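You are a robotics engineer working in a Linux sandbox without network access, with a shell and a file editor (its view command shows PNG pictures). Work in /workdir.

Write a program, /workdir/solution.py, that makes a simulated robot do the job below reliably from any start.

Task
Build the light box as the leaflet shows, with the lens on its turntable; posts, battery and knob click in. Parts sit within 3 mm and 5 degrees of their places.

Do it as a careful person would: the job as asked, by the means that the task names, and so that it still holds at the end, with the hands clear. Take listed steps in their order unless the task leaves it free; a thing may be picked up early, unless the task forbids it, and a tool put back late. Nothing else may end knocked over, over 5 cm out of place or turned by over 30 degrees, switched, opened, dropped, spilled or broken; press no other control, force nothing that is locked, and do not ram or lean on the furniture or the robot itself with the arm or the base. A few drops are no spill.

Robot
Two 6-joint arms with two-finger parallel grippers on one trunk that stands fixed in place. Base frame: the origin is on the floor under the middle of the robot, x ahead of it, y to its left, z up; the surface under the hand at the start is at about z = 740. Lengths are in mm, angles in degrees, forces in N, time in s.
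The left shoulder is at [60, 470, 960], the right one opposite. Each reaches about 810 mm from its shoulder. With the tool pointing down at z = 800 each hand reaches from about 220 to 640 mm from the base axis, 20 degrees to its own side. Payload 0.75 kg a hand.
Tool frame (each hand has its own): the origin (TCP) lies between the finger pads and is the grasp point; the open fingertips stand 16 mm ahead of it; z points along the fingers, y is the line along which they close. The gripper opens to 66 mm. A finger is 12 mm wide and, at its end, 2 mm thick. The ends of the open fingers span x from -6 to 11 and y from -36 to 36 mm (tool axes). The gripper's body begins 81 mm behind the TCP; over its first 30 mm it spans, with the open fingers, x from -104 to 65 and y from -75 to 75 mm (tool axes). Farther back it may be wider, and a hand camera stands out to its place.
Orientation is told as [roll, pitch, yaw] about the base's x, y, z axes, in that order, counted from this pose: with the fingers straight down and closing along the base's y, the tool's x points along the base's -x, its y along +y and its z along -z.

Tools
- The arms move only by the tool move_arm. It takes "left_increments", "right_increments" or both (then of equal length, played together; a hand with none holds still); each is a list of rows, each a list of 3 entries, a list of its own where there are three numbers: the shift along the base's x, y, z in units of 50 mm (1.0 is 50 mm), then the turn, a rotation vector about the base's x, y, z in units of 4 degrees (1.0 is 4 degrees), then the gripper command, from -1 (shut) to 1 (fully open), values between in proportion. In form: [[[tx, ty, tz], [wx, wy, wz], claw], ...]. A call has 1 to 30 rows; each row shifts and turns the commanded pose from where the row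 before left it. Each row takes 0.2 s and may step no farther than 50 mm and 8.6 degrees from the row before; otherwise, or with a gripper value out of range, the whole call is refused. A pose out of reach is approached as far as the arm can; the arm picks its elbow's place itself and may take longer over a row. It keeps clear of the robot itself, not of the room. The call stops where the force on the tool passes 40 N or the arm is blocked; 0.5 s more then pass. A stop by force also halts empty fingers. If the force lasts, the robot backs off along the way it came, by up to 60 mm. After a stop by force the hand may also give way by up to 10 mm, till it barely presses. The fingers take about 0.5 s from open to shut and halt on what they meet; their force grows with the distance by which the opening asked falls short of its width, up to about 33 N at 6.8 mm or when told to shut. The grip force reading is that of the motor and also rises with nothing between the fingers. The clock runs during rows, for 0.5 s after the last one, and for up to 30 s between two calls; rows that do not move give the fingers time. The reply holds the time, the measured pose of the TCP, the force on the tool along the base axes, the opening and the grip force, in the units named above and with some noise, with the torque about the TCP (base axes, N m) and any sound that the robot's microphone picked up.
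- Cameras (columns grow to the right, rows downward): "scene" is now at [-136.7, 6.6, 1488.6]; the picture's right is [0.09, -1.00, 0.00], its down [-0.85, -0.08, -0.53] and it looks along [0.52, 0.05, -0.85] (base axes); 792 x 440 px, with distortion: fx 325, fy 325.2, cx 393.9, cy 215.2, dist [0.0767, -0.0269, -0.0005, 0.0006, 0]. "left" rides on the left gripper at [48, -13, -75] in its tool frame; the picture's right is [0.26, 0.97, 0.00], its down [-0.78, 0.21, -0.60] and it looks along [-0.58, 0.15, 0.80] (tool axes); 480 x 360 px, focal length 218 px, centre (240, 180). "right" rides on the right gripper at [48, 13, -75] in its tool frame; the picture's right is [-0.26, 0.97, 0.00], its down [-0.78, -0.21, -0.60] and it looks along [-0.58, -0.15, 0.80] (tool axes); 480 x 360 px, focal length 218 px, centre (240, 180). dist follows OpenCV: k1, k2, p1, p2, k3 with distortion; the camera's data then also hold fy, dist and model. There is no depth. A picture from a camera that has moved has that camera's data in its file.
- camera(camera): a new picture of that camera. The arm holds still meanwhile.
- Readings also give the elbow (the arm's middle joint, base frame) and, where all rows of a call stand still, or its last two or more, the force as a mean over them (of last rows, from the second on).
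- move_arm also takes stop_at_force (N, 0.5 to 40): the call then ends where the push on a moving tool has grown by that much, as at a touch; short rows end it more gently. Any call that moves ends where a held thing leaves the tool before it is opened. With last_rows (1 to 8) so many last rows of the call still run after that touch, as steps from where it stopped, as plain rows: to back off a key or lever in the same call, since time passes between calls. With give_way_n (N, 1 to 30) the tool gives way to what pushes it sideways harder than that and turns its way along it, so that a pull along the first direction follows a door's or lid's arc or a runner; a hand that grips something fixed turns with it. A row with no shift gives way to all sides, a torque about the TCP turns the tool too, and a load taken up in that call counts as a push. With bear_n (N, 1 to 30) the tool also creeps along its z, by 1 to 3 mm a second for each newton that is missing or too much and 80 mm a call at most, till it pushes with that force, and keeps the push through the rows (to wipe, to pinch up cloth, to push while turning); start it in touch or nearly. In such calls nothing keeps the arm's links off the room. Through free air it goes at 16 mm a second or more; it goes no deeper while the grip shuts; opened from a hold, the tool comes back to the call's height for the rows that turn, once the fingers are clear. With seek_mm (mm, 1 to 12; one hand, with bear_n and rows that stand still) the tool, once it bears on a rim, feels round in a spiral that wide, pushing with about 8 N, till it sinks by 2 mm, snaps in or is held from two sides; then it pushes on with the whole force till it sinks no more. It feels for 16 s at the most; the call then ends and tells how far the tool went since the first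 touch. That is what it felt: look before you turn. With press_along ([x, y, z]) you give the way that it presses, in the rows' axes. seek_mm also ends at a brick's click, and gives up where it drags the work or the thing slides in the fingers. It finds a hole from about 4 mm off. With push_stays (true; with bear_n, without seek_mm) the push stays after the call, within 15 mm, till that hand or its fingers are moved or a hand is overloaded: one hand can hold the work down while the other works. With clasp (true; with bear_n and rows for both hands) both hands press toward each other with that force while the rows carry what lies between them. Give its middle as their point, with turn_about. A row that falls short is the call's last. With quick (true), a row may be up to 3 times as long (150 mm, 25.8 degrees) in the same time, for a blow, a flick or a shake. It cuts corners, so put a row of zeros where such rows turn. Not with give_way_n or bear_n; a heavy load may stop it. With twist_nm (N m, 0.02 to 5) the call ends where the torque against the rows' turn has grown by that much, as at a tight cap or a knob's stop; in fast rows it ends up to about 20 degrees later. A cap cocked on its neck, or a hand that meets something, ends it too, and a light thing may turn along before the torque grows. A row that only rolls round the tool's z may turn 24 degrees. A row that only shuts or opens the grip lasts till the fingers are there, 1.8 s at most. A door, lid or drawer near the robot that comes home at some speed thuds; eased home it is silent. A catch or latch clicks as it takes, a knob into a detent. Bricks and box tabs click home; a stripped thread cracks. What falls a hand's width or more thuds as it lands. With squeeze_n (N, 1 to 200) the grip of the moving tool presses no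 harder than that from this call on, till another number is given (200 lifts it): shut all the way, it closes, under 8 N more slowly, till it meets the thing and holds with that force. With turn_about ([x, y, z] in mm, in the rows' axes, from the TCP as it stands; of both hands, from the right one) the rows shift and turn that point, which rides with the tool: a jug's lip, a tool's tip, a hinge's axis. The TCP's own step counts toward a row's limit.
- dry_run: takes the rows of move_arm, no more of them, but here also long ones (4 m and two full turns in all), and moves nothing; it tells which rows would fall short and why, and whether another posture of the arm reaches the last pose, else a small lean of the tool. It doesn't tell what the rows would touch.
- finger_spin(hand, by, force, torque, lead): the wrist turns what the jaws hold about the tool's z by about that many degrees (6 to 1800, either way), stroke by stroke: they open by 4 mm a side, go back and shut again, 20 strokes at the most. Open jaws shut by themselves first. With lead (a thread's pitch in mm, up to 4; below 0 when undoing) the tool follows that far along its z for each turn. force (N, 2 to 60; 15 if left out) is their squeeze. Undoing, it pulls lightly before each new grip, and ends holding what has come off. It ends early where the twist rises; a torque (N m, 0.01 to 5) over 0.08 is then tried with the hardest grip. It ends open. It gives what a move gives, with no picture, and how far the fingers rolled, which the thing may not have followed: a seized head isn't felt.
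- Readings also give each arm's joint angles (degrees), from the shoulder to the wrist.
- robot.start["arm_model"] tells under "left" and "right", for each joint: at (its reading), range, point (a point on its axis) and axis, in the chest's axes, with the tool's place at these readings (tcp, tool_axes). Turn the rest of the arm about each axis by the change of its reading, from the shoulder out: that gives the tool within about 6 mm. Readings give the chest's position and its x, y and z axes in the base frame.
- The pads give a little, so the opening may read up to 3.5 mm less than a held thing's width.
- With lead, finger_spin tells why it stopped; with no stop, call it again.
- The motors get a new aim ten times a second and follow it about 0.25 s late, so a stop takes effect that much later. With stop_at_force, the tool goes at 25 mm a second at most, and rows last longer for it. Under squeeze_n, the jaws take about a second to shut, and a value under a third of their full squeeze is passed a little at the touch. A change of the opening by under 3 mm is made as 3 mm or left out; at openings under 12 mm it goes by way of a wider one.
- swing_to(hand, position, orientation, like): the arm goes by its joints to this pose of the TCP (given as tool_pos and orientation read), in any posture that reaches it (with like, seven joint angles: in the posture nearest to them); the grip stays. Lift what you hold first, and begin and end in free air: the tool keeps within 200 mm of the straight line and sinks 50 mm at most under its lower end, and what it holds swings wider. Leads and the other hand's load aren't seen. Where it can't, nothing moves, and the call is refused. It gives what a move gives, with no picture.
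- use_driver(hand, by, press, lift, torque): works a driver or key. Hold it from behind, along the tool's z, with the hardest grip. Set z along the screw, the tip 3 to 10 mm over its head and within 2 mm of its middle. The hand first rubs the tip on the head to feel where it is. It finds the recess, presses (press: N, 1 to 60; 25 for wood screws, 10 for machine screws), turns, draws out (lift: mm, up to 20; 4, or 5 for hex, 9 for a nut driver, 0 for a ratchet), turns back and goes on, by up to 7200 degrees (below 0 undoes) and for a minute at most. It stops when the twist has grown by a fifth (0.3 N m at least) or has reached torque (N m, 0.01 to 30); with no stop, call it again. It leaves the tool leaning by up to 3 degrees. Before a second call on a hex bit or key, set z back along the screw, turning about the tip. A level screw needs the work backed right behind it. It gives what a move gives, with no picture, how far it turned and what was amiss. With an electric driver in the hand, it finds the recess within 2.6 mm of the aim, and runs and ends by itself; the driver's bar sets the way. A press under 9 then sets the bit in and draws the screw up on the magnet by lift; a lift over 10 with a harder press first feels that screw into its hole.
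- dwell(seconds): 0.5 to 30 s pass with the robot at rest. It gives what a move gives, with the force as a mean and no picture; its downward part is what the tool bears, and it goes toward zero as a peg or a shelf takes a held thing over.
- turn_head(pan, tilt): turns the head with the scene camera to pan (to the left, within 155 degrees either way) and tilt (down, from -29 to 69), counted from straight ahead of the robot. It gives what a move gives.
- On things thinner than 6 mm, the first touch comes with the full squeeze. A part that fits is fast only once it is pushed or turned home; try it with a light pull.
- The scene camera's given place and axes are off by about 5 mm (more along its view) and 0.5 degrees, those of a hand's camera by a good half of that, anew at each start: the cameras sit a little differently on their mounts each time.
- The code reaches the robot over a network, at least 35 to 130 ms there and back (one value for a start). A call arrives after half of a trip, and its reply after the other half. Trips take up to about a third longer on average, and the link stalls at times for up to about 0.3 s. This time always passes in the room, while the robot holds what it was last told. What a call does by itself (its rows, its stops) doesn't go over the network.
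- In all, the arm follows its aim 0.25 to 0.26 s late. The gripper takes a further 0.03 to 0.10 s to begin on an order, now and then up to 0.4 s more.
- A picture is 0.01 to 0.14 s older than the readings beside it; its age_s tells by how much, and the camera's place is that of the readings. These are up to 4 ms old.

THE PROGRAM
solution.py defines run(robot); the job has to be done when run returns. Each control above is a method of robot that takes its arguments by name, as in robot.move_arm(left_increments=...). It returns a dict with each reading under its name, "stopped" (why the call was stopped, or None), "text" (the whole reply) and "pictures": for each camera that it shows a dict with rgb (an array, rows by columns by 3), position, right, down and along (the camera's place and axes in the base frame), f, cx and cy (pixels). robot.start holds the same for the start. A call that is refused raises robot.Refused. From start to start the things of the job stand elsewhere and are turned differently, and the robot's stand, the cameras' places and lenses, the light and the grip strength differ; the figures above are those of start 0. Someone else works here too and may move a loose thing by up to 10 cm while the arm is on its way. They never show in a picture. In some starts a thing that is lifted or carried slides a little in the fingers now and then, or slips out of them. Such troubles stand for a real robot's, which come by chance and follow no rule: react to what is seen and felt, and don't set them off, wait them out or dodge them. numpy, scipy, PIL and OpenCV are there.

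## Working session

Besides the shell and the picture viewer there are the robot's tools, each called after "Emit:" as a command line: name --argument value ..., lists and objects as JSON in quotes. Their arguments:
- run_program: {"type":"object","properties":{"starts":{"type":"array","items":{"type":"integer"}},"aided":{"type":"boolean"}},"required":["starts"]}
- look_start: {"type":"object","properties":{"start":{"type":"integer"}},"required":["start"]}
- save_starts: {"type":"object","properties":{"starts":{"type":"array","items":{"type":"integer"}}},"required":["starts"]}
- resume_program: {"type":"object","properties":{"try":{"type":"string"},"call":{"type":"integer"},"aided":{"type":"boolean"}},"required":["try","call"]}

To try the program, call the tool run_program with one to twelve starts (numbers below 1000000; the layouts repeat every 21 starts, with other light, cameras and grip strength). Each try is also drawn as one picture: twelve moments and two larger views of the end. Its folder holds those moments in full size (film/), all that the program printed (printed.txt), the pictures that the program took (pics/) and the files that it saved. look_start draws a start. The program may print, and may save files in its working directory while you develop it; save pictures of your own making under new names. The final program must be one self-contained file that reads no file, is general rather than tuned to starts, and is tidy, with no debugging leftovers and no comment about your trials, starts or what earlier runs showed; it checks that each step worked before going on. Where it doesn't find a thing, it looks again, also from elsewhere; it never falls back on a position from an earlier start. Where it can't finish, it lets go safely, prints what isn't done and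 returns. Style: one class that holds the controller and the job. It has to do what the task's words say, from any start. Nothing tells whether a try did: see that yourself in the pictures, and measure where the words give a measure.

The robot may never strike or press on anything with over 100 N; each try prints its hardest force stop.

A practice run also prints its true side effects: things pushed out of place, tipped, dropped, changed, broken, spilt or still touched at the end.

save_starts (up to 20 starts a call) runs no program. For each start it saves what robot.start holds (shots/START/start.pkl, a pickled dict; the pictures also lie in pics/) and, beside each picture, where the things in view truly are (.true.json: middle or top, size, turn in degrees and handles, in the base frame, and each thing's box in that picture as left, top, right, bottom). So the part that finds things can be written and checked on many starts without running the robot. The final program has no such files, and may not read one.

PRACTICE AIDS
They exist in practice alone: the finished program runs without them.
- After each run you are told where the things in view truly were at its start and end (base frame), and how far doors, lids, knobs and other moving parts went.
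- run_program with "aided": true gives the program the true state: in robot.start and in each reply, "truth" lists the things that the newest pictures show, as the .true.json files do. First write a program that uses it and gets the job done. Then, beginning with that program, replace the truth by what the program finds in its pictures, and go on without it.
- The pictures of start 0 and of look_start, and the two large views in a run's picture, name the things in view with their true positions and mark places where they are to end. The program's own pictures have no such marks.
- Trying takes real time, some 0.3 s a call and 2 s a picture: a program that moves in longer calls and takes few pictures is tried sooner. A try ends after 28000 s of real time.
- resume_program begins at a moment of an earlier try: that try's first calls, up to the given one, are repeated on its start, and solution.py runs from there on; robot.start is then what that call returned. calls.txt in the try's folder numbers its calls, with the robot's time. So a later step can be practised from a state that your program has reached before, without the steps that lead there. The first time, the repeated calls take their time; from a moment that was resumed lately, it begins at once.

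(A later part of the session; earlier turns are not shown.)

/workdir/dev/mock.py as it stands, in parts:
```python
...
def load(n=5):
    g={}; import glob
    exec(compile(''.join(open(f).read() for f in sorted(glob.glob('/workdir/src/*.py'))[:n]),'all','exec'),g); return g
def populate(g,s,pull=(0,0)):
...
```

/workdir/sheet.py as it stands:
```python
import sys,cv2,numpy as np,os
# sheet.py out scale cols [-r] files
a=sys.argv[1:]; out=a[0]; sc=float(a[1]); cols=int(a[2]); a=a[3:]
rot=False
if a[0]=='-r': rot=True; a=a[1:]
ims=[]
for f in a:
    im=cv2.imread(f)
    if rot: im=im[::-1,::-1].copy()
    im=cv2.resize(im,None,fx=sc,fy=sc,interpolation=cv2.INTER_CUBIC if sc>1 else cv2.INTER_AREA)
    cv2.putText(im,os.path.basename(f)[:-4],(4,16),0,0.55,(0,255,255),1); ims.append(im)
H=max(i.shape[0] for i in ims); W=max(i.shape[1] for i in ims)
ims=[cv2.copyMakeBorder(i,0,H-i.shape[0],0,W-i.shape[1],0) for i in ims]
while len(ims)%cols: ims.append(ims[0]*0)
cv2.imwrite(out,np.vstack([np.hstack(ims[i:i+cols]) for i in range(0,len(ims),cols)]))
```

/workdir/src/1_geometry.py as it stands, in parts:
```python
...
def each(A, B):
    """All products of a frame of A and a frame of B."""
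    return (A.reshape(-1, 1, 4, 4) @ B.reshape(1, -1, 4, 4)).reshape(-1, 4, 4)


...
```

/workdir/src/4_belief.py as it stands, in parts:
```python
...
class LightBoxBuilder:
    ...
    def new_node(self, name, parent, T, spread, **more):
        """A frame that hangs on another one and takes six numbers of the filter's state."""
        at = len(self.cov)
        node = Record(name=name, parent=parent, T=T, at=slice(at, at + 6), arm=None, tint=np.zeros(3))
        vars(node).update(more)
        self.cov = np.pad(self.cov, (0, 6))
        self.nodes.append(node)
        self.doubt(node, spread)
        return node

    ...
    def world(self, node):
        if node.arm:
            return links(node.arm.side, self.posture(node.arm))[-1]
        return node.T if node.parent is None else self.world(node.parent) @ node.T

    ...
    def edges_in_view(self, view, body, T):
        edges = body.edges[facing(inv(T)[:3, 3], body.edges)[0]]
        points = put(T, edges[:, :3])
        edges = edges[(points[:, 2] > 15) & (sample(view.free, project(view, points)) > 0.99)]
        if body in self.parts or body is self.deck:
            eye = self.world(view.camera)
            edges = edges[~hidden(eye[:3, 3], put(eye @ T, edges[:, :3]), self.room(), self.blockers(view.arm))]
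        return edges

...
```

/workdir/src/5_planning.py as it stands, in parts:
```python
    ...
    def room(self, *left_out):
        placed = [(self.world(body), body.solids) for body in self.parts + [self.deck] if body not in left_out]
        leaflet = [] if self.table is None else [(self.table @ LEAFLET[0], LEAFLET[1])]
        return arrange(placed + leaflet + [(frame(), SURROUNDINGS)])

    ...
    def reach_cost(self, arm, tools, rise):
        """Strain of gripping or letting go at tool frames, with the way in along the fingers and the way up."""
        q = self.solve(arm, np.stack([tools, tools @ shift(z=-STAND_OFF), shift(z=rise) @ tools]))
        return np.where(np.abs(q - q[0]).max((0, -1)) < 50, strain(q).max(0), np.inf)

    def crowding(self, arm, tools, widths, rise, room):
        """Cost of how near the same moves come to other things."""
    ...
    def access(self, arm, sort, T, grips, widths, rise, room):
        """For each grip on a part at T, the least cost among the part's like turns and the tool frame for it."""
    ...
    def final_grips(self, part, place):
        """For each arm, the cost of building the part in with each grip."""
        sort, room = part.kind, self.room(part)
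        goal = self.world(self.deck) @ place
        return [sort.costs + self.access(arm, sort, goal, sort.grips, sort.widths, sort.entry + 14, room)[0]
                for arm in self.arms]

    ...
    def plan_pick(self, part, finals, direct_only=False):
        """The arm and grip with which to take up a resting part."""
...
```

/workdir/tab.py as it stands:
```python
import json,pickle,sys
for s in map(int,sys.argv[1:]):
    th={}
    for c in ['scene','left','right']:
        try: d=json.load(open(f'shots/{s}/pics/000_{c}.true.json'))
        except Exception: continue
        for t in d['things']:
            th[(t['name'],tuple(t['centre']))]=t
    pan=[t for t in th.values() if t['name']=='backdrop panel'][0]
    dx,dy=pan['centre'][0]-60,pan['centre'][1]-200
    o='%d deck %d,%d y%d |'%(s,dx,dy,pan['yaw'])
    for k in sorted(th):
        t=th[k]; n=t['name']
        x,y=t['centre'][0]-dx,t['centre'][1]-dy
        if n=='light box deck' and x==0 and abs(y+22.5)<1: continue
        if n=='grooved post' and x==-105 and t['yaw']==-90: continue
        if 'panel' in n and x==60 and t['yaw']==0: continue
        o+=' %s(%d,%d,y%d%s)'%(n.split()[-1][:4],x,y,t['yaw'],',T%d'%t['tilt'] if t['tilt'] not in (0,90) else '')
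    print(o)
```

```bash
cd /workdir && cat src/5_planning.py dev/mock.py dev/plan1.py dev/lay.py dev/base.py dev/e4.py
```

```text
    # ------------------------------------------------------------ planning

    def room(self, *left_out):
        placed = [(self.world(body), body.solids) for body in self.parts + [self.deck] if body not in left_out]
        leaflet = [] if self.table is None else [(self.table @ LEAFLET[0], LEAFLET[1])]
        return arrange(placed + leaflet + [(frame(), SURROUNDINGS)])

    def solve(self, arm, T):
        return joints_for(arm.side, T @ inv(arm.flange.T @ arm.tool.T))

    def tool_at(self, arm, q):
        return links(arm.side, q)[-1] @ arm.flange.T @ arm.tool.T

    def hand_at(self, arm, T, gap):
        return put(T, arm.hand[:, :3] + (np.asarray(gap)[..., None] / 2 * arm.hand[:, 4])[..., None] * Y)

    def balls(self, arm, q, gap):
        """Centres and radii of the balls that fill hand and arm."""
        _, shoulder, elbow, _, wrist, flange = links(arm.side, q)
        shoulder, elbow, wrist = (T[..., None, :3, 3] for T in (shoulder, elbow, wrist))
        fore = wrist + (elbow - wrist) * np.linspace(0.15, 1, 6)[:, None]
        upper = elbow + (shoulder - elbow) * np.array([[0.2], [0.4]])
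        hand = self.hand_at(arm, flange @ arm.flange.T @ arm.tool.T, gap)
        return np.concatenate([hand, fore, upper], -2), np.r_[arm.hand[:, 3], [42] * 5, [52] * 3]

    def clearance(self, arm, q, gap, room, load=None, others=None):
        """The least gap between an arm, with a load, and the room or other balls."""
        centres, radii = self.balls(arm, q, gap)
        if load is not None:
            carried = put(self.tool_at(arm, q) @ load.T, load.kind.balls[:, :3])
            centres, radii = np.concatenate([centres, carried], -2), np.r_[radii, load.kind.balls[:, 3]]
        gaps = (distance(centres, room) - radii).min(-1)
        return gaps if others is None else np.minimum(gaps, apart(centres, radii, others[:, :3], others[:, 3]) - 10)

    def route(self, arm, goal, margin):
        """Joint postures that lead to a goal clear of everything, or None."""
        room, others = self.room(arm.load), self.blockers(arm)
        ends = np.array([self.posture(arm), goal])
        spare = self.clearance(arm, ends, arm.gap, room, arm.load, others) - 1.5

        def free(q):
            needed = np.minimum(margin, (spare + 0.12 * norm((q[:, None] - ends) * LEVERS)).min(1))
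            return self.clearance(arm, q, arm.gap, room, arm.load, others) >= needed

        def linked(a, b):
            between = np.linspace(a, b, 3 + int(norm((b - a) * LEVERS) / 15))
            return free(between[2::4]).all() and free(between).all()

        if spare[1] < -4:
            return None
        if linked(*ends):
            return ends
        share = np.clip(self.random.uniform(-0.2, 1.2, (500, 1)), 0, 1)
        scatter = self.random.normal(size=(500, 6)) * [12, 14, 14, 16, 16, 12] + [0, -14, 0, 0, 0, 0]
        vias = ends[0] + share * (ends[1] - ends[0]) + scatter * self.random.uniform(0.05, 1.2, (500, 1))**1.5
        vias = vias[np.isfinite(strain(vias))]
        vias = vias[free(vias)]
        lengths = norm((vias[:, None] - ends) * LEVERS)
        firsts, lasts = [], []
        for via in vias[np.argsort(lengths.sum(1))[:140]]:
            first, last = linked(ends[0], via), linked(via, ends[1])
            if first and last:
                return np.array([ends[0], via, ends[1]])
            pairs = [(via, b) for b in lasts[-4:] if first] + [(a, via) for a in firsts[-4:] if last]
            for a, b in pairs:
                if linked(a, b):
                    return np.array([ends[0], a, b, ends[1]])
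            firsts += [via] * bool(first)
            lasts += [via] * bool(last)
        return None

    def reach_cost(self, arm, tools, rise):
        """Strain of gripping or letting go at tool frames, with the way in along the fingers and the way up."""
        q = self.solve(arm, np.stack([tools, tools @ shift(z=-STAND_OFF), shift(z=rise) @ tools]))
        return np.where(np.abs(q - q[0]).max((0, -1)) < 50, strain(q).max(0), np.inf)

    def crowding(self, arm, tools, widths, rise, room):
        """Cost of how near the same moves come to other things."""
        stops = [(tools @ shift(z=-back), opening(widths)) for back in (0, 12, 28, STAND_OFF)]
        stops += [(shift(z=up) @ tools, widths) for up in (rise / 2, rise)]
        gaps, alive = np.full(len(tools), 30.0), np.arange(len(tools))
        for T, gap in stops:
            gaps[alive] = np.minimum(gaps[alive], self.clearance(arm, self.solve(arm, T[alive]), gap[alive], room))
            alive = np.flatnonzero(gaps > 0)
        return np.where(gaps > 0, 5 / (np.abs(gaps) + 1.5), np.inf)

    def access(self, arm, sort, T, grips, widths, rise, room):
        """For each grip on a part at T, the least cost among the part's like turns and the tool frame for it."""
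        tools = each(T @ sort.turns, grips).reshape(len(sort.turns), len(grips), 4, 4)
        costs = self.reach_cost(arm, tools, rise)
        costs += norm((self.solve(arm, tools) - [40, 10, 70, 0, 70, 0]) * [0, 0, 0, 1, 0, 1]) / 150
        open_ = np.isfinite(costs)
        costs[open_] += self.crowding(arm, tools[open_], np.broadcast_to(widths, costs.shape)[open_], rise, room)
        return costs.min(0), tools[costs.argmin(0), np.arange(len(grips))]

    def final_grips(self, part, place):
        """For each arm, the cost of building the part in with each grip."""
        sort, room = part.kind, self.room(part)
        goal = self.world(self.deck) @ place
        return [sort.costs + self.access(arm, sort, goal, sort.grips, sort.widths, sort.entry + 14, room)[0]
                for arm in self.arms]

    def plan_set_down(self, arm, part, grip, width, finals):
        """Where to put a part down so that a hand can take it with a final grip."""
        sort, room, deck = part.kind, self.room(part), self.world(self.deck)
        spots = np.vstack([grid([-72, -36, 0, 36, 72], [-72, -36, 0, 36, 72]), grid([-115, -70], [-200, -260, -320])])
        lying = each(spin(Z, np.arange(0, 360, 15)), np.array([
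            shift(z=-put(rest, skin(sort.solids))[:, 2].min()) @ shift(*-put(rest, [sort.middle])[0, :2]) @ rest
            for rest in sort.rests]))
        poses = deck @ each(frame(np.c_[spots, ground(spots)]), lying)
        above = distance(put(shift(z=40) @ poses, sort.balls[:, :3]), room)
        beside = distance(put(shift(z=14) @ poses, sort.balls[:, :3]), room)
        costs = self.reach_cost(arm, poses @ grip, 30)
        open_ = np.flatnonzero(np.isfinite(costs) & ((np.minimum(above, beside) - sort.balls[:, 3]).min(1) > 9))
        costs = costs[open_] + self.crowding(arm, poses[open_] @ grip, np.full(len(open_), width), 30, room)
        keep = np.argsort(costs + self.random.uniform(0, 1, len(costs)))[:min(150, np.isfinite(costs).sum())]
        poses, costs, plans = poses[open_][keep], costs[keep], []
        for taker, final in zip(self.arms, finals):
            good = np.argsort(final)[:min(24, np.isfinite(final).sum())]
            grips = each(sort.turns[::1 + len(sort.turns) // 13], sort.grips[good])
            if len(grips) and len(poses):
                which = np.resize(good, len(grips))
                tools = each(poses, grips)
                totals = (costs[:, None] + final[which]).ravel() + self.reach_cost(taker, tools, sort.rise)
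                widths = np.resize(sort.widths[which], len(tools))
                best, cost = cheapest(totals, lambda k: self.crowding(taker, tools[k], widths[k], sort.rise, room))
                if best is not None:
                    plans.append(Record(cost=cost, pose=poses[best // len(grips)], taker=None))
        return min(plans, key=lambda plan: plan.cost, default=None)

    def plan_hand_over(self, arm, part, grip, width, finals):
        """How to hold a part out so that the other hand can take it with a final grip."""
        sort, taker, room = part.kind, self.other(arm), self.room(part)
        final = finals[taker is self.arms[1]]
        good = np.argsort(final)[:min(60, np.isfinite(final).sum())]
        grips = each(sort.turns[::1 + len(sort.turns) // 13], sort.grips[good])
        which, radii = np.resize(good, len(grips)), arm.hand[:, 3]
        gaps = np.full(len(grips), 30.0)
        for leaving, coming in ((0, 0), (25, 0), (0, 25)):
            giving = self.hand_at(arm, grip @ shift(z=-leaving), opening(width))
            taking = self.hand_at(taker, grips @ shift(z=-coming), opening(sort.widths[which]))
            gaps = np.minimum(gaps, apart(taking, radii, giving, radii))
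        grips, which, gaps = grips[gaps > 4], which[gaps > 4], gaps[gaps > 4]
        if not len(grips):
            return None
        turns = pointing(*grid(np.arange(-120, 121, 20), np.arange(0, 106, 15), [-90, -45, 0, 45, 90, 180]).T)
        poses = turns @ inv(frame(axes=grip[:3, :3])) @ frame(-sort.middle)
        poses = each(frame(grid([330, 410], [-140, -70, 0, 70, 140], [1030, 1080])), poses)
        costs = self.reach_cost(arm, poses @ grip, 0) + 1.5 * (1 - poses[:, 2, 2]) + (poses[:, 2, 3] - 900) / 150
        keep = np.argsort(costs + self.random.uniform(0, 1.5, len(costs)))[:min(400, np.isfinite(costs).sum())]
        poses, tools = poses[keep], each(poses[keep], grips)
        totals = (costs[keep, None] + final[which] + 15 / gaps).ravel() + self.reach_cost(taker, tools, 0)
        load = Record(T=inv(grip), kind=sort)

        def crowded(k):
            giving, taking = self.solve(arm, poses[k // len(grips)] @ grip), self.solve(taker, tools[k] @ shift(z=-20))
            gap = np.minimum(self.clearance(arm, giving, WIDEST, room, load), self.clearance(taker, taking, WIDEST, room))
            (a, a_radii), (b, b_radii) = self.balls(arm, giving, width), self.balls(taker, taking, width)
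            return np.where((gap > 25) & (apart(a[:, -12:], a_radii[-12:], b, b_radii) > 20)
                            & (apart(a, a_radii, b[:, -12:], b_radii[-12:]) > 20), 0, np.inf)

        best, cost = cheapest(totals, crowded)
        if best is None:
            return None
        return Record(cost=cost, pose=poses[best // len(grips)], taker=taker, grip=grips[best % len(grips)],
                      width=sort.widths[which[best % len(grips)]])

    def plan_change(self, arm, part, grip, width, finals):
        """The best way from a grip to a final one."""
        plan = self.plan_set_down(arm, part, grip, width, finals) if part.kind.set_down else None
        return plan or self.plan_hand_over(arm, part, grip, width, finals)

    def plan_pick(self, part, finals, direct_only=False):
        """The arm and grip with which to take up a resting part."""
        sort, room, T = part.kind, self.room(part), self.world(part)
        costs, tools = (np.concatenate(column) for column in zip(*[
            self.access(arm, sort, T, sort.grips, sort.widths, sort.rise, room) for arm in self.arms]))

        def pick(k, cost):
            return Record(cost=cost, part=part, arm=self.arms[k // len(sort.grips)], grip=inv(T) @ tools[k],
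                          width=sort.widths[k % len(sort.grips)])

        direct = costs + np.concatenate(finals)
        plans = [pick(direct.argmin(), direct.min())] if np.isfinite(direct.min()) else []
        if direct.min() > 9 and not direct_only:
            costs = costs + np.tile(sort.costs, 2)
            for k in np.argsort(costs + self.random.uniform(0, 2, len(costs)))[:min(30, np.isfinite(costs).sum())]:
                plan = pick(k, costs[k] + 3)
                change = self.plan_change(plan.arm, part, plan.grip, plan.width, finals)
                if change:
                    plan.cost += change.cost
                    plans.append(plan)
                if len(plans) > 3:
                    break
        return min(plans, key=lambda plan: plan.cost, default=None)

    def viewpoint(self, arm, points, others=None, unlike=(), nearest=130, margin=20):
        """A posture from which an arm's camera sees points well, if possible from another side than before."""
        middle = points.mean(0)
        ray = camera_mount(arm.side)[:3, :3] @ unit([0, -0.2, 1])
        aimed = frame(axes=Rotation.align_vectors([Z], [ray])[0].as_matrix())
        choices = grid(np.array([1, 1.3, 1.7, 2.3, 3.1]) * nearest, np.arange(-150, 151, 15), [15, 30, 45, 60, 72],
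                       [-90, -60, -30, 0, 30, 60, 90, 180])
        looks = pointing(*choices[:, 1:].T)
        tools = frame(middle) @ looks @ shift(z=-choices[:, 0]) @ aimed @ frame(-arm.camera.T[:3, 3])
        q = self.solve(arm, tools)
        costs = 0.3 * strain(q) + 3 * np.log(choices[:, 0]) + ((choices[:, 2] - 45) / 35)**2
        costs += norm((q - self.posture(arm)) * LEVERS) / 900
        for direction in unlike:
            costs += 3 * np.maximum(looks[:, :3, 2] @ direction, 0)**8
        room, others = self.room(), self.blockers(arm) if others is None else others
        view = Record(arm=Record(gap=WIDEST), camera=arm.camera, dist=None, focal=218, centre=(240, 180),
                      free=np.pad(np.ones((330, 450), np.float32), 15))
        self.mask_fingers(view)

        def unseen(k):
            eyes = tools[k] @ arm.camera.T
            shown = sample(view.free, project(view, put(inv(eyes), points))) > 0.99
            shown &= ~hidden(eyes[:, None, :3, 3], points, room, others)
            clear = self.clearance(arm, q[k], WIDEST, room, None, others) > margin
            return np.where(clear & shown.any(1), -4 * np.log(shown.mean(1) + 0.01), np.inf)

        best, cost = cheapest(costs, unseen, 64, 14)
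        return None if best is None else Record(q=q[best], cost=cost, along=unit(middle - put(tools[best], [arm.camera.T[:3, 3]])[0]))

import sys,time,pickle,json,numpy as np
sys.path.insert(0,'/workdir/dev')
from lay import DECK
def truths(s):
    th={}
    for c in ['scene','left','right']:
        try: d=json.load(open(f'/workdir/shots/{s}/pics/000_{c}.true.json'))
        except Exception: continue
        for t in d['things']: th[(t['name'],tuple(t['centre']))]=t
    return list(th.values())
def load(n=5):
    g={}; import glob
    exec(compile(''.join(open(f).read() for f in sorted(glob.glob('/workdir/src/*.py'))[:n]),'all','exec'),g); return g
def populate(g,s,pull=(0,0)):
    globals().update(g)
    b=LightBoxBuilder(Record(start=pickle.load(open(f'/workdir/shots/{s}/start.pkl','rb'))))
    b.table=shift(*DECK[s%21],768); b.deck.T=shift(*pull)@b.table
    for sort,T in RACKED: b.new_part(sort,T,FIXED)
    K={'turntable':TURNTABLE,'red ringed lens':LENS,'dimmer knob':KNOB,'lamp battery':BATTERY,'top rail':RAIL,'light bar':BAR}
    for t in truths(s):
        k=K.get(t['name'])
        if not k: continue
        T=shift(t['centre'][0]-DECK[s%21][0],t['centre'][1]-DECK[s%21][1],0)@spin(Z,t['yaw']+(90 if k is RAIL else -90 if k is BATTERY else 0))@k.rests[0]@frame(-k.middle)
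        b.new_part(k,settled(k,T)[0],FIXED)
    if not any(p.kind is KNOB for p in b.parts): b.new_part(KNOB,shift(150,-170,-20),FIXED)
    return b
from mock import *
globals().update(load(5))
pull=eval(sys.argv[2]) if len(sys.argv)>2 else (0,0)
for s in eval(sys.argv[1]):
    b=populate(globals(),s,pull); out=f'{s} {DECK[s]}'; t=time.time()
    for sort,place in STEPS:
        free=[p for p in b.parts if p.kind is sort and p.place is None]
        finals=b.final_grips(free[0],place); fm=min(f.min() for f in finals)
        P=[x for x in (b.plan_pick(p,finals,True) for p in free) if x]
        if not P or min(x.cost for x in P)>9: P=[x for x in (b.plan_pick(p,finals) for p in free[:2]) if x]
        if P:
            x=min(P,key=lambda x:x.cost); part=x.part
            d=b.access(x.arm,sort,b.world(b.deck)@place,x.grip[None],x.width,sort.entry+14,b.room(part))[0][0]
            out+=f' {sort.name[:4]}:{x.arm.name[0]}{"" if np.isfinite(d) else "*"}{x.cost:.0f}'
        else: part=free[0]; out+=f' {sort.name[:4].upper()}:{"NOPICK" if np.isfinite(fm) else "NOPLACE"}'
        part.T=part.place=place
    print(out,'%.0fs'%(time.time()-t),flush=True)
from ortho import *
DECK={0:(440,-15),1:(490,-15),2:(490,-65),3:(490,-115),4:(490,35),5:(440,35),6:(490,-115),7:(540,-15),8:(440,-115),9:(490,-65),10:(540,-65),11:(490,-65),12:(440,-115),13:(490,-65),14:(540,-15),15:(490,-65),16:(540,-15),17:(440,-165),18:(440,-15),19:(540,-65),20:(490,-165)}
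if __name__=='__main__':
  ims=[]
  for s in range(21):
    p=pickle.load(open(f'shots/{s}/start.pkl','rb'))['pictures']['scene']; e=dict(pic=p,T=view(p).T)
    ims.append(ortho(e,pose([*DECK[s],740]),(-330,520),(-620,620),.42,50,.8,str(s)))
  tile(ims[:20],5,'pics/a.png')
import numpy as np, pickle, time
from scipy.spatial.transform import Rotation as Rot
R0=np.diag([-1.,1.,-1.])
def rpy(o): return Rot.from_euler('xyz',o,degrees=True).as_matrix()@R0
def torpy(R): return Rot.from_matrix(R@R0).as_euler('xyz',degrees=True)
def Rz(a): c,s=np.cos(np.radians(a)),np.sin(np.radians(a)); return np.array([[c,-s,0],[s,c,0],[0,0,1.]])
def Ry(a): c,s=np.cos(np.radians(a)),np.sin(np.radians(a)); return np.array([[c,0,s],[0,1.,0],[-s,0,c]])
def Rx(a): c,s=np.cos(np.radians(a)),np.sin(np.radians(a)); return np.array([[1.,0,0],[0,c,-s],[0,s,c]])
SG={'left':-1,'right':1}
def tool(az,tilt,roll=0): return Rz(az)@Ry(180-tilt)@Rz(roll)
def fk(h,q):
    s=SG[h]; A=Rz(s*q[0]); B=A@Ry(q[1]+q[2]); R=B@Rz(s*q[3])@Ry(q[4])@Rz(s*q[5])
    return np.array([60,-470*s,960.])+A@Ry(q[1])@[60,0,300.]+B[:,2]*300+R[:,2]*200,R
L1=np.hypot(60,300); A1=np.degrees(np.arctan2(60,300))
def ik(h,p,R):
    s=SG[h]; w=np.array(p,float)-200*R[:,2]-[60,-470*s,960.]; d=np.linalg.norm(w)
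    if d>L1+300: return None
    az=np.degrees(np.arctan2(w[1],w[0])); el=np.degrees(np.arctan2(np.hypot(w[0],w[1]),w[2]))
    q2=el-np.degrees(np.arccos((L1**2+d*d-300**2)/(2*L1*d)))-A1
    q3=np.degrees(np.arccos((d*d-L1**2-300**2)/(2*L1*300)))+A1
    M=(Rz(az)@Ry(q2+q3)).T@R
    return np.array([s*az,q2,q3,s*np.degrees(np.arctan2(M[1,2],M[0,2])),np.degrees(np.arccos(M[2,2])),s*np.degrees(np.arctan2(M[2,1],-M[2,0]))])
class B:
    def __init__(s,robot):
        s.r=robot; s.last=robot.start; s.log=[]
        s.cmd={h:[np.array(s.last[h+'_tool_pos'],float),rpy(s.last[h+'_orientation'])] for h in('left','right')}
        s.claw={'left':1.,'right':1.}
    def pose(s,h): return np.array(s.last[h+'_tool_pos'],float),rpy(s.last[h+'_orientation'])
    def rows(s,h,p,R,step=30,rstep=6,claw=None):
        p0,Ra=s.cmd[h]; d=np.array(p,float)-p0; w=np.degrees(Rot.from_matrix(R@Ra.T).as_rotvec())
        n=int(max(1,np.ceil(np.linalg.norm(d)/step),np.ceil(np.linalg.norm(w)/rstep)))
        if claw is not None: s.claw[h]=claw
        return [[list(d/n/50),list(w/n/4),s.claw[h]] for _ in range(n)]
    def go(s,h,p,R,step=30,rstep=6,claw=None,still=0,tag='',**kw):
        rows=s.rows(h,p,R,step,rstep,claw)+[[[0,0,0],[0,0,0],s.claw[h]]]*still
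        for i in range(0,len(rows),30):
            s.last=s.r.move_arm(**{h+'_increments':rows[i:i+30]},**kw)
            if s.last['stopped']: print('STOP',s.last['stopped']); break
        s.cmd[h]=[np.array(p,float),R]
        s.log.append(dict(kind='move',tag=tag,h=h,cmd=s.cmd[h],r=s.last))
        print(tag,h,'cmd',np.round(p,1),np.round(torpy(R),1),'got',s.last[h+'_tool_pos'],s.last[h+'_orientation'],'F',s.last[h+'_contact_force'],'gap',s.last[h+'_finger_gap'],'t',s.last['t'],s.last.get('sound',''))
        return s.last
    def shot(s,c,tag=''):
        r=s.r.camera(camera=c); s.log.append(dict(kind='shot',tag=tag,h=c,pic=r['pictures'][c],truth=r.get('truth'),r=s.last,cmd=dict(s.cmd))); return r
    def save(s): pickle.dump(s.log,open('log.pkl','wb'))
import sys
def run(robot):
    sys.stdout=open('out.txt','w')
    try: run2(robot)
    finally: sys.stdout.flush(); sys.stdout=sys.__stdout__
def run2(robot):
    b=B(robot); h='right'
    for k in SG: b.cmd[k]=[b.cmd[k][0]+[0,0,4],R0]
    try:
        b.go('left',[300,420,1050],R0)
        for p,R in (((400,-70),tool(45,0)),((490,-70),tool(0,40)),((420,-60),tool(90,40)),((500,40),tool(50,45))):
            b.go(h,[*p,880],R,claw=-1); b.go(h,[*p,815],R,still=1,tag='hover')
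            for k in range(30):
                r=b.go(h,b.cmd[h][0]-[0,0,5],R,still=1,tag='press')
                if r[h+'_contact_force'][2]>27 or r['stopped']: break
            b.go(h,[*p,880],R,still=1,tag='up')
        R=tool(45,20); b.go(h,[400,-70,830],R,still=1,tag='x')
        z=[0,0,0]
        def mv(rows,**k):
            r=robot.move_arm(right_increments=rows,**k); print('MV',k,r['t'],r['right_tool_pos'],r['right_orientation'],r['right_contact_force'],r['stopped']); return r
        r=mv([[[0,0,-.1],z,-1]]*20,stop_at_force=8); print(r['text'][:300])
        mv([[z,z,-1]]*5); mv([[[0,0,.1],z,-1]]*8)
        r=mv([[z,z,-1]]*15,bear_n=20,press_along=[0,0,-1]); print(r['text'][:300])
        mv([[z,z,-1]]*5); mv([[[0,0,.1],z,-1]]*4)
        r=mv([[z,z,-1]]*5,bear_n=10,seek_mm=4,press_along=[0,0,-1]); print(r['text'][:400])
        mv([[z,z,-1]]*5); mv([[[0,0,.1],z,-1]]*8)
    finally: b.save()
```

View /workdir/start0/pics/000_scene.png

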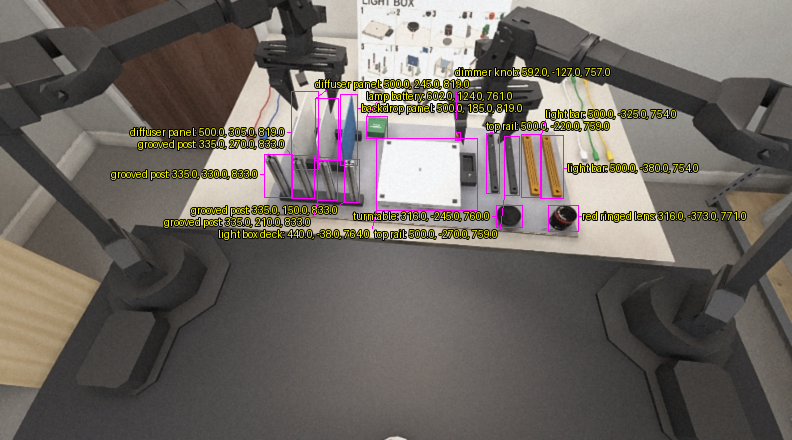

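```bash
cd /workdir && python3 - <<'E'
import re
p='src/5_planning.py'; s=open(p).read()
s=s.replace("""    def room(self, *left_out):
        placed = [(self.world(body), body.solids) for body in self.parts + [self.deck] if body not in left_out]""","""    def room(self, but=None):
        placed = [(self.world(body), body.solids) for body in self.parts + [self.deck] if body is not but]""")
open(p,'w').write(s)
p='src/4_belief.py'; s=open(p).read()
s=s.replace("if body in self.parts or body is self.deck:","if body.solids is not None:")
s=s.replace("arm=None, tint=np.zeros(3))","arm=None, solids=None, tint=np.zeros(3))")
open(p,'w').write(s)
E
cd dev && (timeout 550 python3 plan1.py "range(0,21,2)" > /tmp/p1.txt 2>&1 & timeout 550 python3 plan1.py "range(1,21,2)" > /tmp/p2.txt 2>&1; wait); cat /tmp/p1.txt /tmp/p2.txt
```

```text
0 (440, -15) turn:r1 lens:r1 knob:r2 BATT:NOPICK post:r1 post:l1 post:l2 post:l1 back:l4 diff:l*7 diff:l1 rail:r7 rail:r2 ligh:r3 ligh:r2 3s
2 (490, -65) turn:r2 lens:r1 KNOB:NOPICK BATT:NOPICK post:r1 post:l2 post:l2 post:l2 back:l*8 diff:l*7 diff:l2 rail:r6 rail:r2 ligh:r7 ligh:r2 3s
4 (490, 35) turn:l1 lens:r2 knob:r4 BATT:NOPICK post:r2 post:l1 post:l1 post:l1 back:l6 diff:l6 diff:l1 rail:r*10 rail:r3 ligh:r7 ligh:r4 3s
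6 (490, -115) turn:r2 lens:r0 KNOB:NOPICK BATT:NOPICK post:r1 post:r2 post:r2 post:l1 back:l*7 diff:l*7 diff:l3 rail:r5 rail:r2 ligh:r3 ligh:r2 3s
8 (440, -115) turn:r1 lens:r0 KNOB:NOPICK batt:r5 post:r1 post:r1 post:r2 post:l1 back:l9 diff:l*7 diff:l2 rail:r3 rail:r2 ligh:r2 ligh:r2 3s
10 (540, -65) turn:r2 lens:r1 knob:r7 batt:r3 post:r1 post:l2 post:r2 post:l2 BACK:NOPLACE diff:l*7 diff:l3 rail:r6 rail:r2 ligh:r10 ligh:r3 3s
12 (440, -115) turn:r1 lens:r0 knob:r2 batt:r3 post:r1 post:r1 post:r2 post:l1 back:l9 diff:l*7 diff:l2 rail:r3 rail:r4 ligh:r2 ligh:r2 3s
14 (540, -15) turn:r2 lens:r2 KNOB:NOPICK BATT:NOPICK post:r2 post:l2 post:l2 post:l2 BACK:NOPLACE diff:l*7 diff:l2 rail:r*10 rail:r4 ligh:r*11 ligh:r4 3s
16 (540, -15) turn:r2 lens:r2 KNOB:NOPICK BATT:NOPICK post:r2 post:l2 post:l2 post:l2 BACK:NOPLACE diff:l*7 diff:l2 rail:r*10 rail:r4 ligh:r*11 ligh:r4 4s
18 (440, -15) turn:r2 lens:r1 KNOB:NOPICK BATT:NOPICK post:r1 post:l1 post:l2 post:l1 back:l4 diff:l*7 diff:l1 rail:r7 rail:r2 ligh:r4 ligh:r2 3s
20 (490, -165) turn:r1 lens:r0 knob:r3 batt:r3 post:r1 post:r1 post:r2 post:l2 back:r5 diff:l*7 diff:l6 rail:r3 rail:r4 ligh:r3 ligh:r2 3s
1 (490, -15) turn:l2 lens:r1 KNOB:NOPICK BATT:NOPICK post:r1 post:l2 post:l2 post:l1 back:l8 diff:l*7 diff:l1 rail:r10 rail:r2 ligh:r6 ligh:r3 5s
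3 (490, -115) turn:r1 lens:r0 knob:r3 BATT:NOPICK post:r1 post:r2 post:r2 post:l1 back:l*8 diff:l*7 diff:l3 rail:r5 rail:r3 ligh:r3 ligh:r2 3s
5 (440, 35) turn:r2 lens:r1 knob:l4 batt:r3 post:r2 post:l1 post:l1 post:l1 back:l3 diff:l5 diff:l1 rail:r*10 rail:r3 ligh:r6 ligh:r3 3s
7 (540, -15) turn:r2 lens:r2 KNOB:NOPICK BATT:NOPICK post:r2 post:l2 post:l2 post:l2 BACK:NOPLACE diff:l*7 diff:l2 rail:r*10 rail:r4 ligh:r*11 ligh:r4 3s
9 (490, -65) turn:r2 lens:r0 KNOB:NOPICK BATT:NOPICK post:r1 post:l2 post:l2 post:l2 back:l*8 diff:l*7 diff:l2 rail:r6 rail:r2 ligh:r3 ligh:r2 3s
11 (490, -65) turn:r2 lens:r0 KNOB:NOPICK BATT:NOPICK post:r1 post:l2 post:l2 post:l2 back:l*8 diff:l*7 diff:l2 rail:r6 rail:r2 ligh:r7 ligh:r2 5s
13 (490, -65) turn:r2 lens:r0 KNOB:NOPICK BATT:NOPICK post:r1 post:l2 post:l2 post:l2 back:l*8 diff:l*7 diff:l2 rail:r6 rail:r2 ligh:r4 ligh:r2 3s
15 (490, -65) turn:r1 lens:r1 KNOB:NOPICK BATT:NOPICK post:r1 post:l2 post:l2 post:l2 back:l*8 diff:l*7 diff:l2 rail:r6 rail:r2 ligh:r7 ligh:r2 3s
17 (440, -165) turn:r1 lens:r0 knob:r4 BATT:NOPICK post:r1 post:r1 post:r2 post:l1 back:r4 diff:l*7 diff:l5 rail:r2 rail:r2 ligh:r2 ligh:r2 7s
19 (540, -65) turn:r2 lens:r1 KNOB:NOPICK BATT:NOPICK post:r1 post:l2 post:r2 post:l2 BACK:NOPLACE diff:l*7 diff:l3 rail:r6 rail:r2 ligh:r10 ligh:r3 3s
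```

```bash
cd /workdir && python3 tab.py $(seq 0 20) | grep -i -E "knob|batt|^[0-9=]" | head -70; cat > dev/plan2.py <<'E'
from mock import *
globals().update(load(5))
pull=eval(sys.argv[2]) if len(sys.argv)>2 else (0,0)
for s in eval(sys.argv[1]):
    b=populate(globals(),s,pull)
    for sort,place in STEPS[:4]:
        part=[p for p in b.parts if p.kind is sort][0]
        if sort in (KNOB,BATTERY) if False else sort.clicks:
            T=b.world(part); o=f'{s} {sort.name} at {put(T,[sort.middle])[0].round()} '
            for arm in b.arms:
                tools=each(T@sort.turns,sort.grips); w=np.resize(sort.widths,len(tools))
                c=b.reach_cost(arm,tools,sort.rise); ok=np.isfinite(c)
                cr=b.crowding(arm,tools[ok],w[ok],sort.rise,b.room(part))
                o+=f' | {arm.name} reach {ok.sum()} clear {np.isfinite(cr).sum()}'
            print(o)
        part.T=place
E
cd dev; python3 plan2.py "range(21)"
```

```text
0 deck 440,-15 y0 | knob(152,-112,y3) batt(162,139,y178) bar(60,-365,y0) bar(60,-310,y0) lens(-124,-358,y-4) rail(60,-255,y-90) rail(60,-205,y-90) turn(-124,-230,y-123)
1 deck 490,-15 y0 | knob(123,164,y41) batt(181,-150,y55) bar(39,-415,y13,T9) bar(60,-310,y0) lens(-135,-331,y-68) rail(60,-255,y-90) rail(60,-205,y-90) turn(-177,-107,y-176,T14)
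2 deck 490,-65 y0 | knob(155,113,y-162) batt(154,17,y-18) bar(60,-365,y0) bar(74,-324,y179) lens(-125,-318,y-2) rail(60,-255,y-90) rail(60,-205,y-90) turn(-170,-205,y-148,T20)
3 deck 490,-115 y0 | knob(180,-112,y-121) batt(173,-39,y-6) bar(60,-365,y0) bar(100,-293,y-179) lens(-122,-330,y69) rail(60,-255,y-90) rail(60,-205,y-90) turn(-176,9,y-110,T15)
4 deck 490,35 y0 | batt(151,1,y-170) bar(32,-311,y179) bar(120,-389,y-177) boar(20,0,y-90) lens(-94,-385,y37) rail(60,-205,y-90) rail(66,-242,y93) turn(-175,-149,y103,T15)
5 deck 440,35 y0 | knob(149,-16,y-51) batt(168,-118,y-110) bar(60,-310,y0) bar(78,-388,y19) lens(-125,-391,y-56) rail(60,-255,y-90) rail(60,-205,y-90) turn(-143,-266,y139)
6 deck 490,-115 y0 | knob(184,35,y26) batt(64,150,y82) bar(60,-365,y0) bar(109,-319,y-3) lens(-132,-311,y2) rail(60,-255,y-90) rail(60,-205,y-90) turn(-166,-230,y-148,T26)
7 deck 540,-15 y0 | knob(164,166,y-156) batt(154,-144,y137) bar(60,-365,y0) bar(60,-310,y0) lens(-130,-346,y75) rail(60,-205,y-90) rail(76,-255,y99) turn(-137,-248,y62)
8 deck 440,-115 y0 | knob(193,224,y-116) batt(145,-40,y-106) bar(60,-310,y0) bar(72,-368,y-1) boar(20,0,y-90) lens(-96,-364,y72) rail(60,-255,y-90) rail(60,-205,y-90) turn(-138,-218,y-37)
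9 deck 490,-65 y0 | knob(179,256,y117) batt(77,155,y178) bar(-4,-415,y-33) bar(60,-310,y0) lens(-105,-285,y0) rail(60,-255,y-90) rail(60,-205,y-90) turn(-177,-143,y-89,T14)
10 deck 540,-65 y0 | batt(169,-103,y-156) bar(60,-365,y0) bar(60,-310,y0) boar(20,0,y-90) lens(-93,-276,y150) rail(60,-255,y-90) rail(60,-205,y-90) turn(-139,-376,y155)
11 deck 490,-65 y0 | knob(217,-237,y-64) batt(155,-64,y6) bar(60,-365,y0) bar(60,-310,y0) lens(-105,-300,y-90) rail(60,-255,y-90) rail(60,-205,y-90) turn(-167,-180,y173,T23)
12 deck 440,-115 y0 | knob(190,-134,y-101) batt(180,-30,y-108) bar(60,-365,y0) bar(60,-310,y0) lens(-108,-378,y-64) rail(60,-205,y-90) rail(65,-421,y96) turn(-151,-219,y-42)
13 deck 490,-65 y0 | knob(70,154,y-167) batt(164,102,y-87) bar(-79,-396,y7) bar(60,-310,y0) lens(-105,-300,y-90) rail(60,-255,y-90) rail(60,-205,y-90) turn(-169,-151,y-98,T20)
14 deck 540,-15 y0 | knob(83,137,y-112) batt(150,105,y173) bar(60,-365,y0) bar(60,-310,y0) lens(-105,-300,y-90) rail(60,-205,y-90) rail(87,-263,y-84) turn(-176,-8,y64,T15)
15 deck 490,-65 y0 | knob(135,146,y-180) batt(168,-131,y122) bar(60,-365,y0) bar(60,-310,y0) lens(-109,-387,y173) rail(60,-255,y-90) rail(60,-205,y-90) turn(-173,-42,y-163,T17)
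16 deck 540,-15 y0 | knob(147,107,y-148) batt(157,-117,y90) bar(60,-310,y0) bar(102,-387,y-23) lens(-123,-310,y118) rail(60,-255,y-90) rail(60,-205,y-90) turn(-178,-56,y-167,T14)
17 deck 440,-165 y0 | knob(104,153,y-97) batt(154,-111,y13) bar(-77,-394,y172) bar(60,-310,y0) lens(-105,-300,y-90) rail(60,-255,y-90) rail(60,-205,y-90) turn(-105,-215,y-90)
18 deck 440,-15 y0 | knob(140,-6,y165) batt(166,140,y-107) bar(60,-310,y0) bar(111,-361,y-2) lens(-109,-371,y41) rail(60,-255,y-90) rail(60,-205,y-90) turn(-153,-267,y-45)
19 deck 540,-65 y0 | batt(163,-147,y156) bar(60,-365,y0) bar(60,-310,y0) boar(20,0,y-90) lens(-91,-395,y-1) rail(60,-255,y-90) rail(60,-205,y-90) turn(-172,-259,y86,T17)
20 deck 490,-165 y0 | knob(211,-228,y42,T26) batt(138,128,y-154) bar(60,-365,y0) bar(60,-310,y0) lens(-95,-373,y-149) rail(60,-255,y-90) rail(147,-119,y-180) turn(-170,-133,y131,T19)
0 knob at [ 592. -127.  757.]  | left reach 0 clear 0 | right reach 118 clear 47
0 battery at [602. 124. 761.]  | left reach 114 clear 0 | right reach 0 clear 0
1 knob at [613. 149. 757.]  | left reach 108 clear 0 | right reach 0 clear 0
1 battery at [ 671. -165.  761.]  | left reach 0 clear 0 | right reach 64 clear 16
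2 knob at [645.  48. 757.]  | left reach 5 clear 0 | right reach 0 clear 0
2 battery at [644. -48. 761.]  | left reach 0 clear 0 | right reach 0 clear 0
3 knob at [ 670. -227.  757.]  | left reach 0 clear 0 | right reach 82 clear 29
3 battery at [ 663. -154.  761.]  | left reach 0 clear 0 | right reach 54 clear 3
4 knob at [ 640. -135.  757.]  | left reach 0 clear 0 | right reach 62 clear 4
4 battery at [641.  36. 761.]  | left reach 0 clear 0 | right reach 0 clear 0
5 knob at [589.  19. 757.]  | left reach 31 clear 2 | right reach 2 clear 0
5 battery at [608. -83. 761.]  | left reach 0 clear 0 | right reach 65 clear 16
6 knob at [674. -80. 757.]  | left reach 0 clear 0 | right reach 0 clear 0
6 battery at [554.  35. 761.]  | left reach 0 clear 0 | right reach 0 clear 0
7 knob at [704. 151. 757.]  | left reach 7 clear 0 | right reach 0 clear 0
7 battery at [ 694. -159.  761.]  | left reach 0 clear 0 | right reach 0 clear 0
8 knob at [633. 109. 757.]  | left reach 60 clear 0 | right reach 0 clear 0
8 battery at [ 586. -151.  770.]  | left reach 0 clear 0 | right reach 165 clear 22
9 knob at [669. 191. 757.]  | left reach 65 clear 0 | right reach 0 clear 0
9 battery at [566.  85. 773.]  | left reach 110 clear 0 | right reach 0 clear 0
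10 knob at [ 690. -235.  757.]  | left reach 0 clear 0 | right reach 61 clear 1
10 battery at [ 709. -168.  761.]  | left reach 0 clear 0 | right reach 5 clear 5
11 knob at [ 707. -302.  749.]  | left reach 0 clear 0 | right reach 57 clear 0
11 battery at [ 645. -129.  761.]  | left reach 0 clear 0 | right reach 81 clear 22
12 knob at [ 630. -249.  757.]  | left reach 0 clear 0 | right reach 157 clear 76
12 battery at [ 620. -145.  761.]  | left reach 0 clear 0 | right reach 87 clear 42
13 knob at [560.  89. 757.]  | left reach 123 clear 0 | right reach 0 clear 0
13 battery at [654.  37. 761.]  | left reach 0 clear 0 | right reach 0 clear 0
14 knob at [623. 122. 757.]  | left reach 76 clear 0 | right reach 0 clear 0
14 battery at [690.  90. 761.]  | left reach 0 clear 0 | right reach 0 clear 0
15 knob at [625.  81. 757.]  | left reach 43 clear 0 | right reach 0 clear 0
15 battery at [ 658. -196.  761.]  | left reach 0 clear 0 | right reach 0 clear 0
16 knob at [687.  92. 757.]  | left reach 0 clear 0 | right reach 0 clear 0
16 battery at [ 697. -132.  761.]  | left reach 0 clear 0 | right reach 0 clear 0
17 knob at [544. -12. 757.]  | left reach 50 clear 0 | right reach 66 clear 5
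17 battery at [ 594. -276.  761.]  | left reach 0 clear 0 | right reach 107 clear 39
18 knob at [580. -21. 757.]  | left reach 13 clear 0 | right reach 41 clear 0
18 battery at [606. 125. 761.]  | left reach 0 clear 0 | right reach 0 clear 0
19 knob at [ 690. -235.  757.]  | left reach 0 clear 0 | right reach 61 clear 0
19 battery at [ 703. -212.  761.]  | left reach 0 clear 0 | right reach 0 clear 0
20 knob at [ 701. -393.  749.]  | left reach 0 clear 0 | right reach 88 clear 7
20 battery at [628. -37. 761.]  | left reach 0 clear 0 | right reach 33 clear 6
```

```bash
cd /workdir && cat > dev/plan3.py <<'E'
from mock import *
g=load(5); g['LEAFLET']=(g['LEAFLET'][0],np.array([g['block'](0,60,-190,200,0,330)])); globals().update(g)
for s in eval(sys.argv[1]):
    for k in (2,3):
        o=''
        for dy in (-40,0,40):
          o+=' |'
          for dx in (0,-40,-80,-120,-160):
            b=populate(g,s,(dx,dy))
            for sort,place in STEPS[:k]: [p for p in b.parts if p.kind is sort][0].T=place
            sort,place=STEPS[k]; part=[p for p in b.parts if p.kind is sort][0]
            T=b.world(part); best=np.inf
            for arm in b.arms: best=min(best,(b.access(arm,sort,T,sort.grips,sort.widths,sort.rise,b.room(part))[0]+sort.costs).min())
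            x=b.plan_pick(part,b.final_grips(part,place)) if np.isfinite(best) else None
            o+=' %2s/%-2s'%('%.0f'%best if np.isfinite(best) else '-','%.0f'%x.cost if x else '-')
        print('%2d'%s,sort.name[:4],o,flush=True)
E
cd dev; (timeout 560 python3 plan3.py "range(0,11)" > /tmp/p1.txt 2>&1 & timeout 560 python3 plan3.py "range(11,21)" > /tmp/p2.txt 2>&1; wait); cat /tmp/p1.txt /tmp/p2.txt; cd ..; python3 dev/lay.py
```

```text
 0 knob  |  1/2   1/2   1/2   1/2   1/2  |  1/2   1/2   1/2   1/2   1/2  |  2/3   1/2   1/2   1/2   1/2 
 0 batt  |  -/-   -/-   -/-   -/-   2/6  |  -/-   -/-   -/-   2/7   2/6  |  -/-   -/-   5/10  1/6   1/6 
 1 knob  |  -/-   -/-   -/-   -/-   2/5  |  -/-   -/-   -/-   3/6   2/4  |  -/-   -/-   3/5   2/4   2/3 
 1 batt  |  1/-   1/-   1/-   1/-   1/-  |  1/-   1/-   1/-   1/-   1/10 |  2/-   1/-   1/-   1/9   1/9 
 2 knob  |  -/-   -/-   2/5   2/4   1/3  |  -/-   -/-   3/9   2/5   1/4  |  -/-   3/9   2/8   1/4   1/4 
 2 batt  |  -/-   -/-   2/-   1/-   1/-  |  -/-   -/-   -/-   2/8   1/6  |  -/-   -/-   3/8   1/6   1/6 
 3 knob  |  2/3   1/2   1/2   1/2   1/2  |  2/3   1/3   1/2   1/2   1/2  |  2/4   1/2   1/2   1/2   1/2 
 3 batt  |  1/8   1/-   1/-   1/-   1/-  |  1/-   1/-   1/-   1/-   1/-  |  -/-   2/-   1/-   1/-   1/- 
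 4 knob  |  2/3   2/3   1/2   1/2   1/2  |  2/4   2/3   1/2   1/2   1/2  |  5/7   2/3   1/3   1/2   1/2 
 4 batt  |  -/-   -/-   -/-   2/-   1/10 |  -/-   -/-   -/-   2/10  1/7  |  -/-   -/-   2/-   1/8   1/6 
 5 knob  |  2/5   2/3   1/3   1/2   1/2  |  3/4   2/3   1/3   1/2   1/2  |  2/3   1/3   1/2   1/2   1/2 
 5 batt  |  1/3   1/4   1/4   1/4   1/5  |  2/3   1/4   1/4   1/4   1/5  |  3/4   1/3   1/4   1/4   1/5 
 6 knob  |  -/-   2/4   1/3   1/2   1/2  |  -/-   2/5   2/3   1/3   1/2  |  -/-   -/-   2/4   2/3   1/3 
 6 batt  |  -/-   2/-   2/-   2/-   2/-  |  -/-   3/-   2/-   2/-   2/8  |  -/-   -/-   2/-   2/8   2/8 
 7 knob  |  -/-   -/-   -/-   -/-   -/-  |  -/-   -/-   -/-   -/-   2/8  |  -/-   -/-   -/-   -/-   2/4 
 7 batt  |  -/-   -/-   2/4   1/4   1/4  |  -/-   -/-   -/-   2/4   1/4  |  -/-   -/-   -/-   -/-   1/4 
 8 knob  |  -/-   -/-   -/-   -/-   2/8  |  -/-   -/-   -/-   2/8   1/7  |  -/-   -/-   -/-   2/8   1/4 
 8 batt  |  4/5   3/5   3/5   3/5   3/5  |  4/5   3/5   3/5   3/5   3/5  |  4/5   4/5   3/5   3/5   3/5 
 9 knob  |  -/-   -/-   -/-   -/-   3/9  |  -/-   -/-   -/-   -/-   2/8  |  -/-   -/-   -/-   -/-   2/4 
 9 batt  |  -/-   -/-   -/-   -/-   -/-  |  -/-   -/-   -/-   -/-   -/-  |  -/-   -/-   -/-   -/-   -/- 
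10 knob  |  3/4   2/3   1/2   1/2   1/2  |  5/7   2/3   1/2   1/2   1/2  |  -/-   2/4   2/3   1/2   1/2 
10 batt  |  1/3   1/5   1/-   1/-   1/12 |  2/3   1/4   1/6   1/8   1/8  |  5/6   1/3   1/5   1/6   1/6 
11 knob  |  2/3   1/2   1/2   1/2   1/2  |  2/4   1/2   1/2   1/2   1/2  |  2/4   2/3   1/2   1/2   1/2 
11 batt  |  1/-   1/-   1/-   1/-   1/-  |  1/-   1/-   1/-   1/-   1/-  |  2/-   1/-   1/-   1/-   1/- 
12 knob  |  1/2   1/2   1/2   1/2   1/2  |  1/2   1/2   1/2   1/2   1/2  |  1/3   1/2   1/2   1/2   1/2 
12 batt  |  1/3   1/4   1/4   1/4   1/4  |  1/3   1/4   1/4   1/4   1/4  |  2/3   1/3   1/4   1/4   1/4 
13 knob  |  -/-   2/5   3/5   2/4   2/3  |  -/-   -/-   2/5   2/5   1/4  |  -/-   2/8   2/8   1/4   1/4 
13 batt  |  -/-   -/-   -/-   2/4   1/4  |  -/-   -/-   -/-   -/-   2/3  |  -/-   -/-   -/-   3/7   1/6 
14 knob  |  -/-   -/-   -/-   -/-   2/5  |  -/-   -/-   -/-   2/8   2/5  |  -/-   -/-   4/10  2/5   2/5 
14 batt  |  -/-   -/-   -/-   3/-   1/8  |  -/-   -/-   3/-   2/9   1/7  |  -/-   -/-   2/11  1/8   1/6 
15 knob  |  -/-   -/-   2/4   2/4   2/4  |  -/-   -/-   -/-   3/8   2/4  |  -/-   -/-   3/8   2/4   1/4 
15 batt  |  -/-   -/-   1/4   1/4   1/4  |  -/-   -/-   1/5   1/4   1/4  |  -/-   -/-   -/-   1/5   1/4 
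16 knob  |  -/-   -/-   -/-   2/8   1/5  |  -/-   -/-   3/9   1/4   1/4  |  -/-   3/9   2/4   1/4   1/3 
16 batt  |  -/-   -/-   2/-   1/-   1/-  |  -/-   -/-   -/-   1/-   1/-  |  -/-   -/-   -/-   2/-   1/11
17 knob  |  2/3   2/3   2/3   2/3   2/3  |  2/4   2/3   2/3   2/3   2/3  |  2/5   2/4   2/3   2/3   2/3 
17 batt  |  1/7   1/7   1/5   1/5   1/5  |  1/-   1/-   1/-   1/6   1/6  |  1/-   1/-   1/-   1/6   1/6 
18 knob  |  2/3   1/3   1/2   1/2   1/2  |  -/-   2/4   1/3   1/2   1/2  |  -/-   2/3   1/3   1/3   1/2 
18 batt  |  -/-   -/-   -/-   2/3   1/3  |  -/-   -/-   2/8   1/7   1/3  |  -/-   5/10  1/7   1/7   1/7 
19 knob  |  -/-   -/-   -/-   -/-   -/-  |  -/-   -/-   -/-   -/-   -/-  |  -/-   -/-   -/-   -/-   -/- 
19 batt  |  3/4   1/3   1/4   1/4   1/4  |  -/-   2/3   1/4   1/4   1/4  |  -/-   -/-   2/4   1/4   1/4 
20 knob  |  2/3   1/2   1/2   1/2   1/2  |  2/3   1/2   1/2   1/2   1/2  |  2/3   1/3   1/2   1/2   1/2 
20 batt  |  1/3   1/5   1/6   2/7   2/7  |  2/3   1/3   1/4   1/5   1/5  |  -/-   2/3   1/3   1/3   1/4 
```

```bash
cd /workdir && python3 sheet.py pics/b.png 1.0 2 shots/7/pics/000_scene.png shots/9/pics/000_scene.png shots/20/pics/000_scene.png shots/11/pics/000_scene.png; ls shots/7/pics
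```

```text
000_left.json
000_left.png
000_left.true.json
000_right.json
000_right.png
000_right.true.json
000_scene.json
000_scene.png
000_scene.true.json
```

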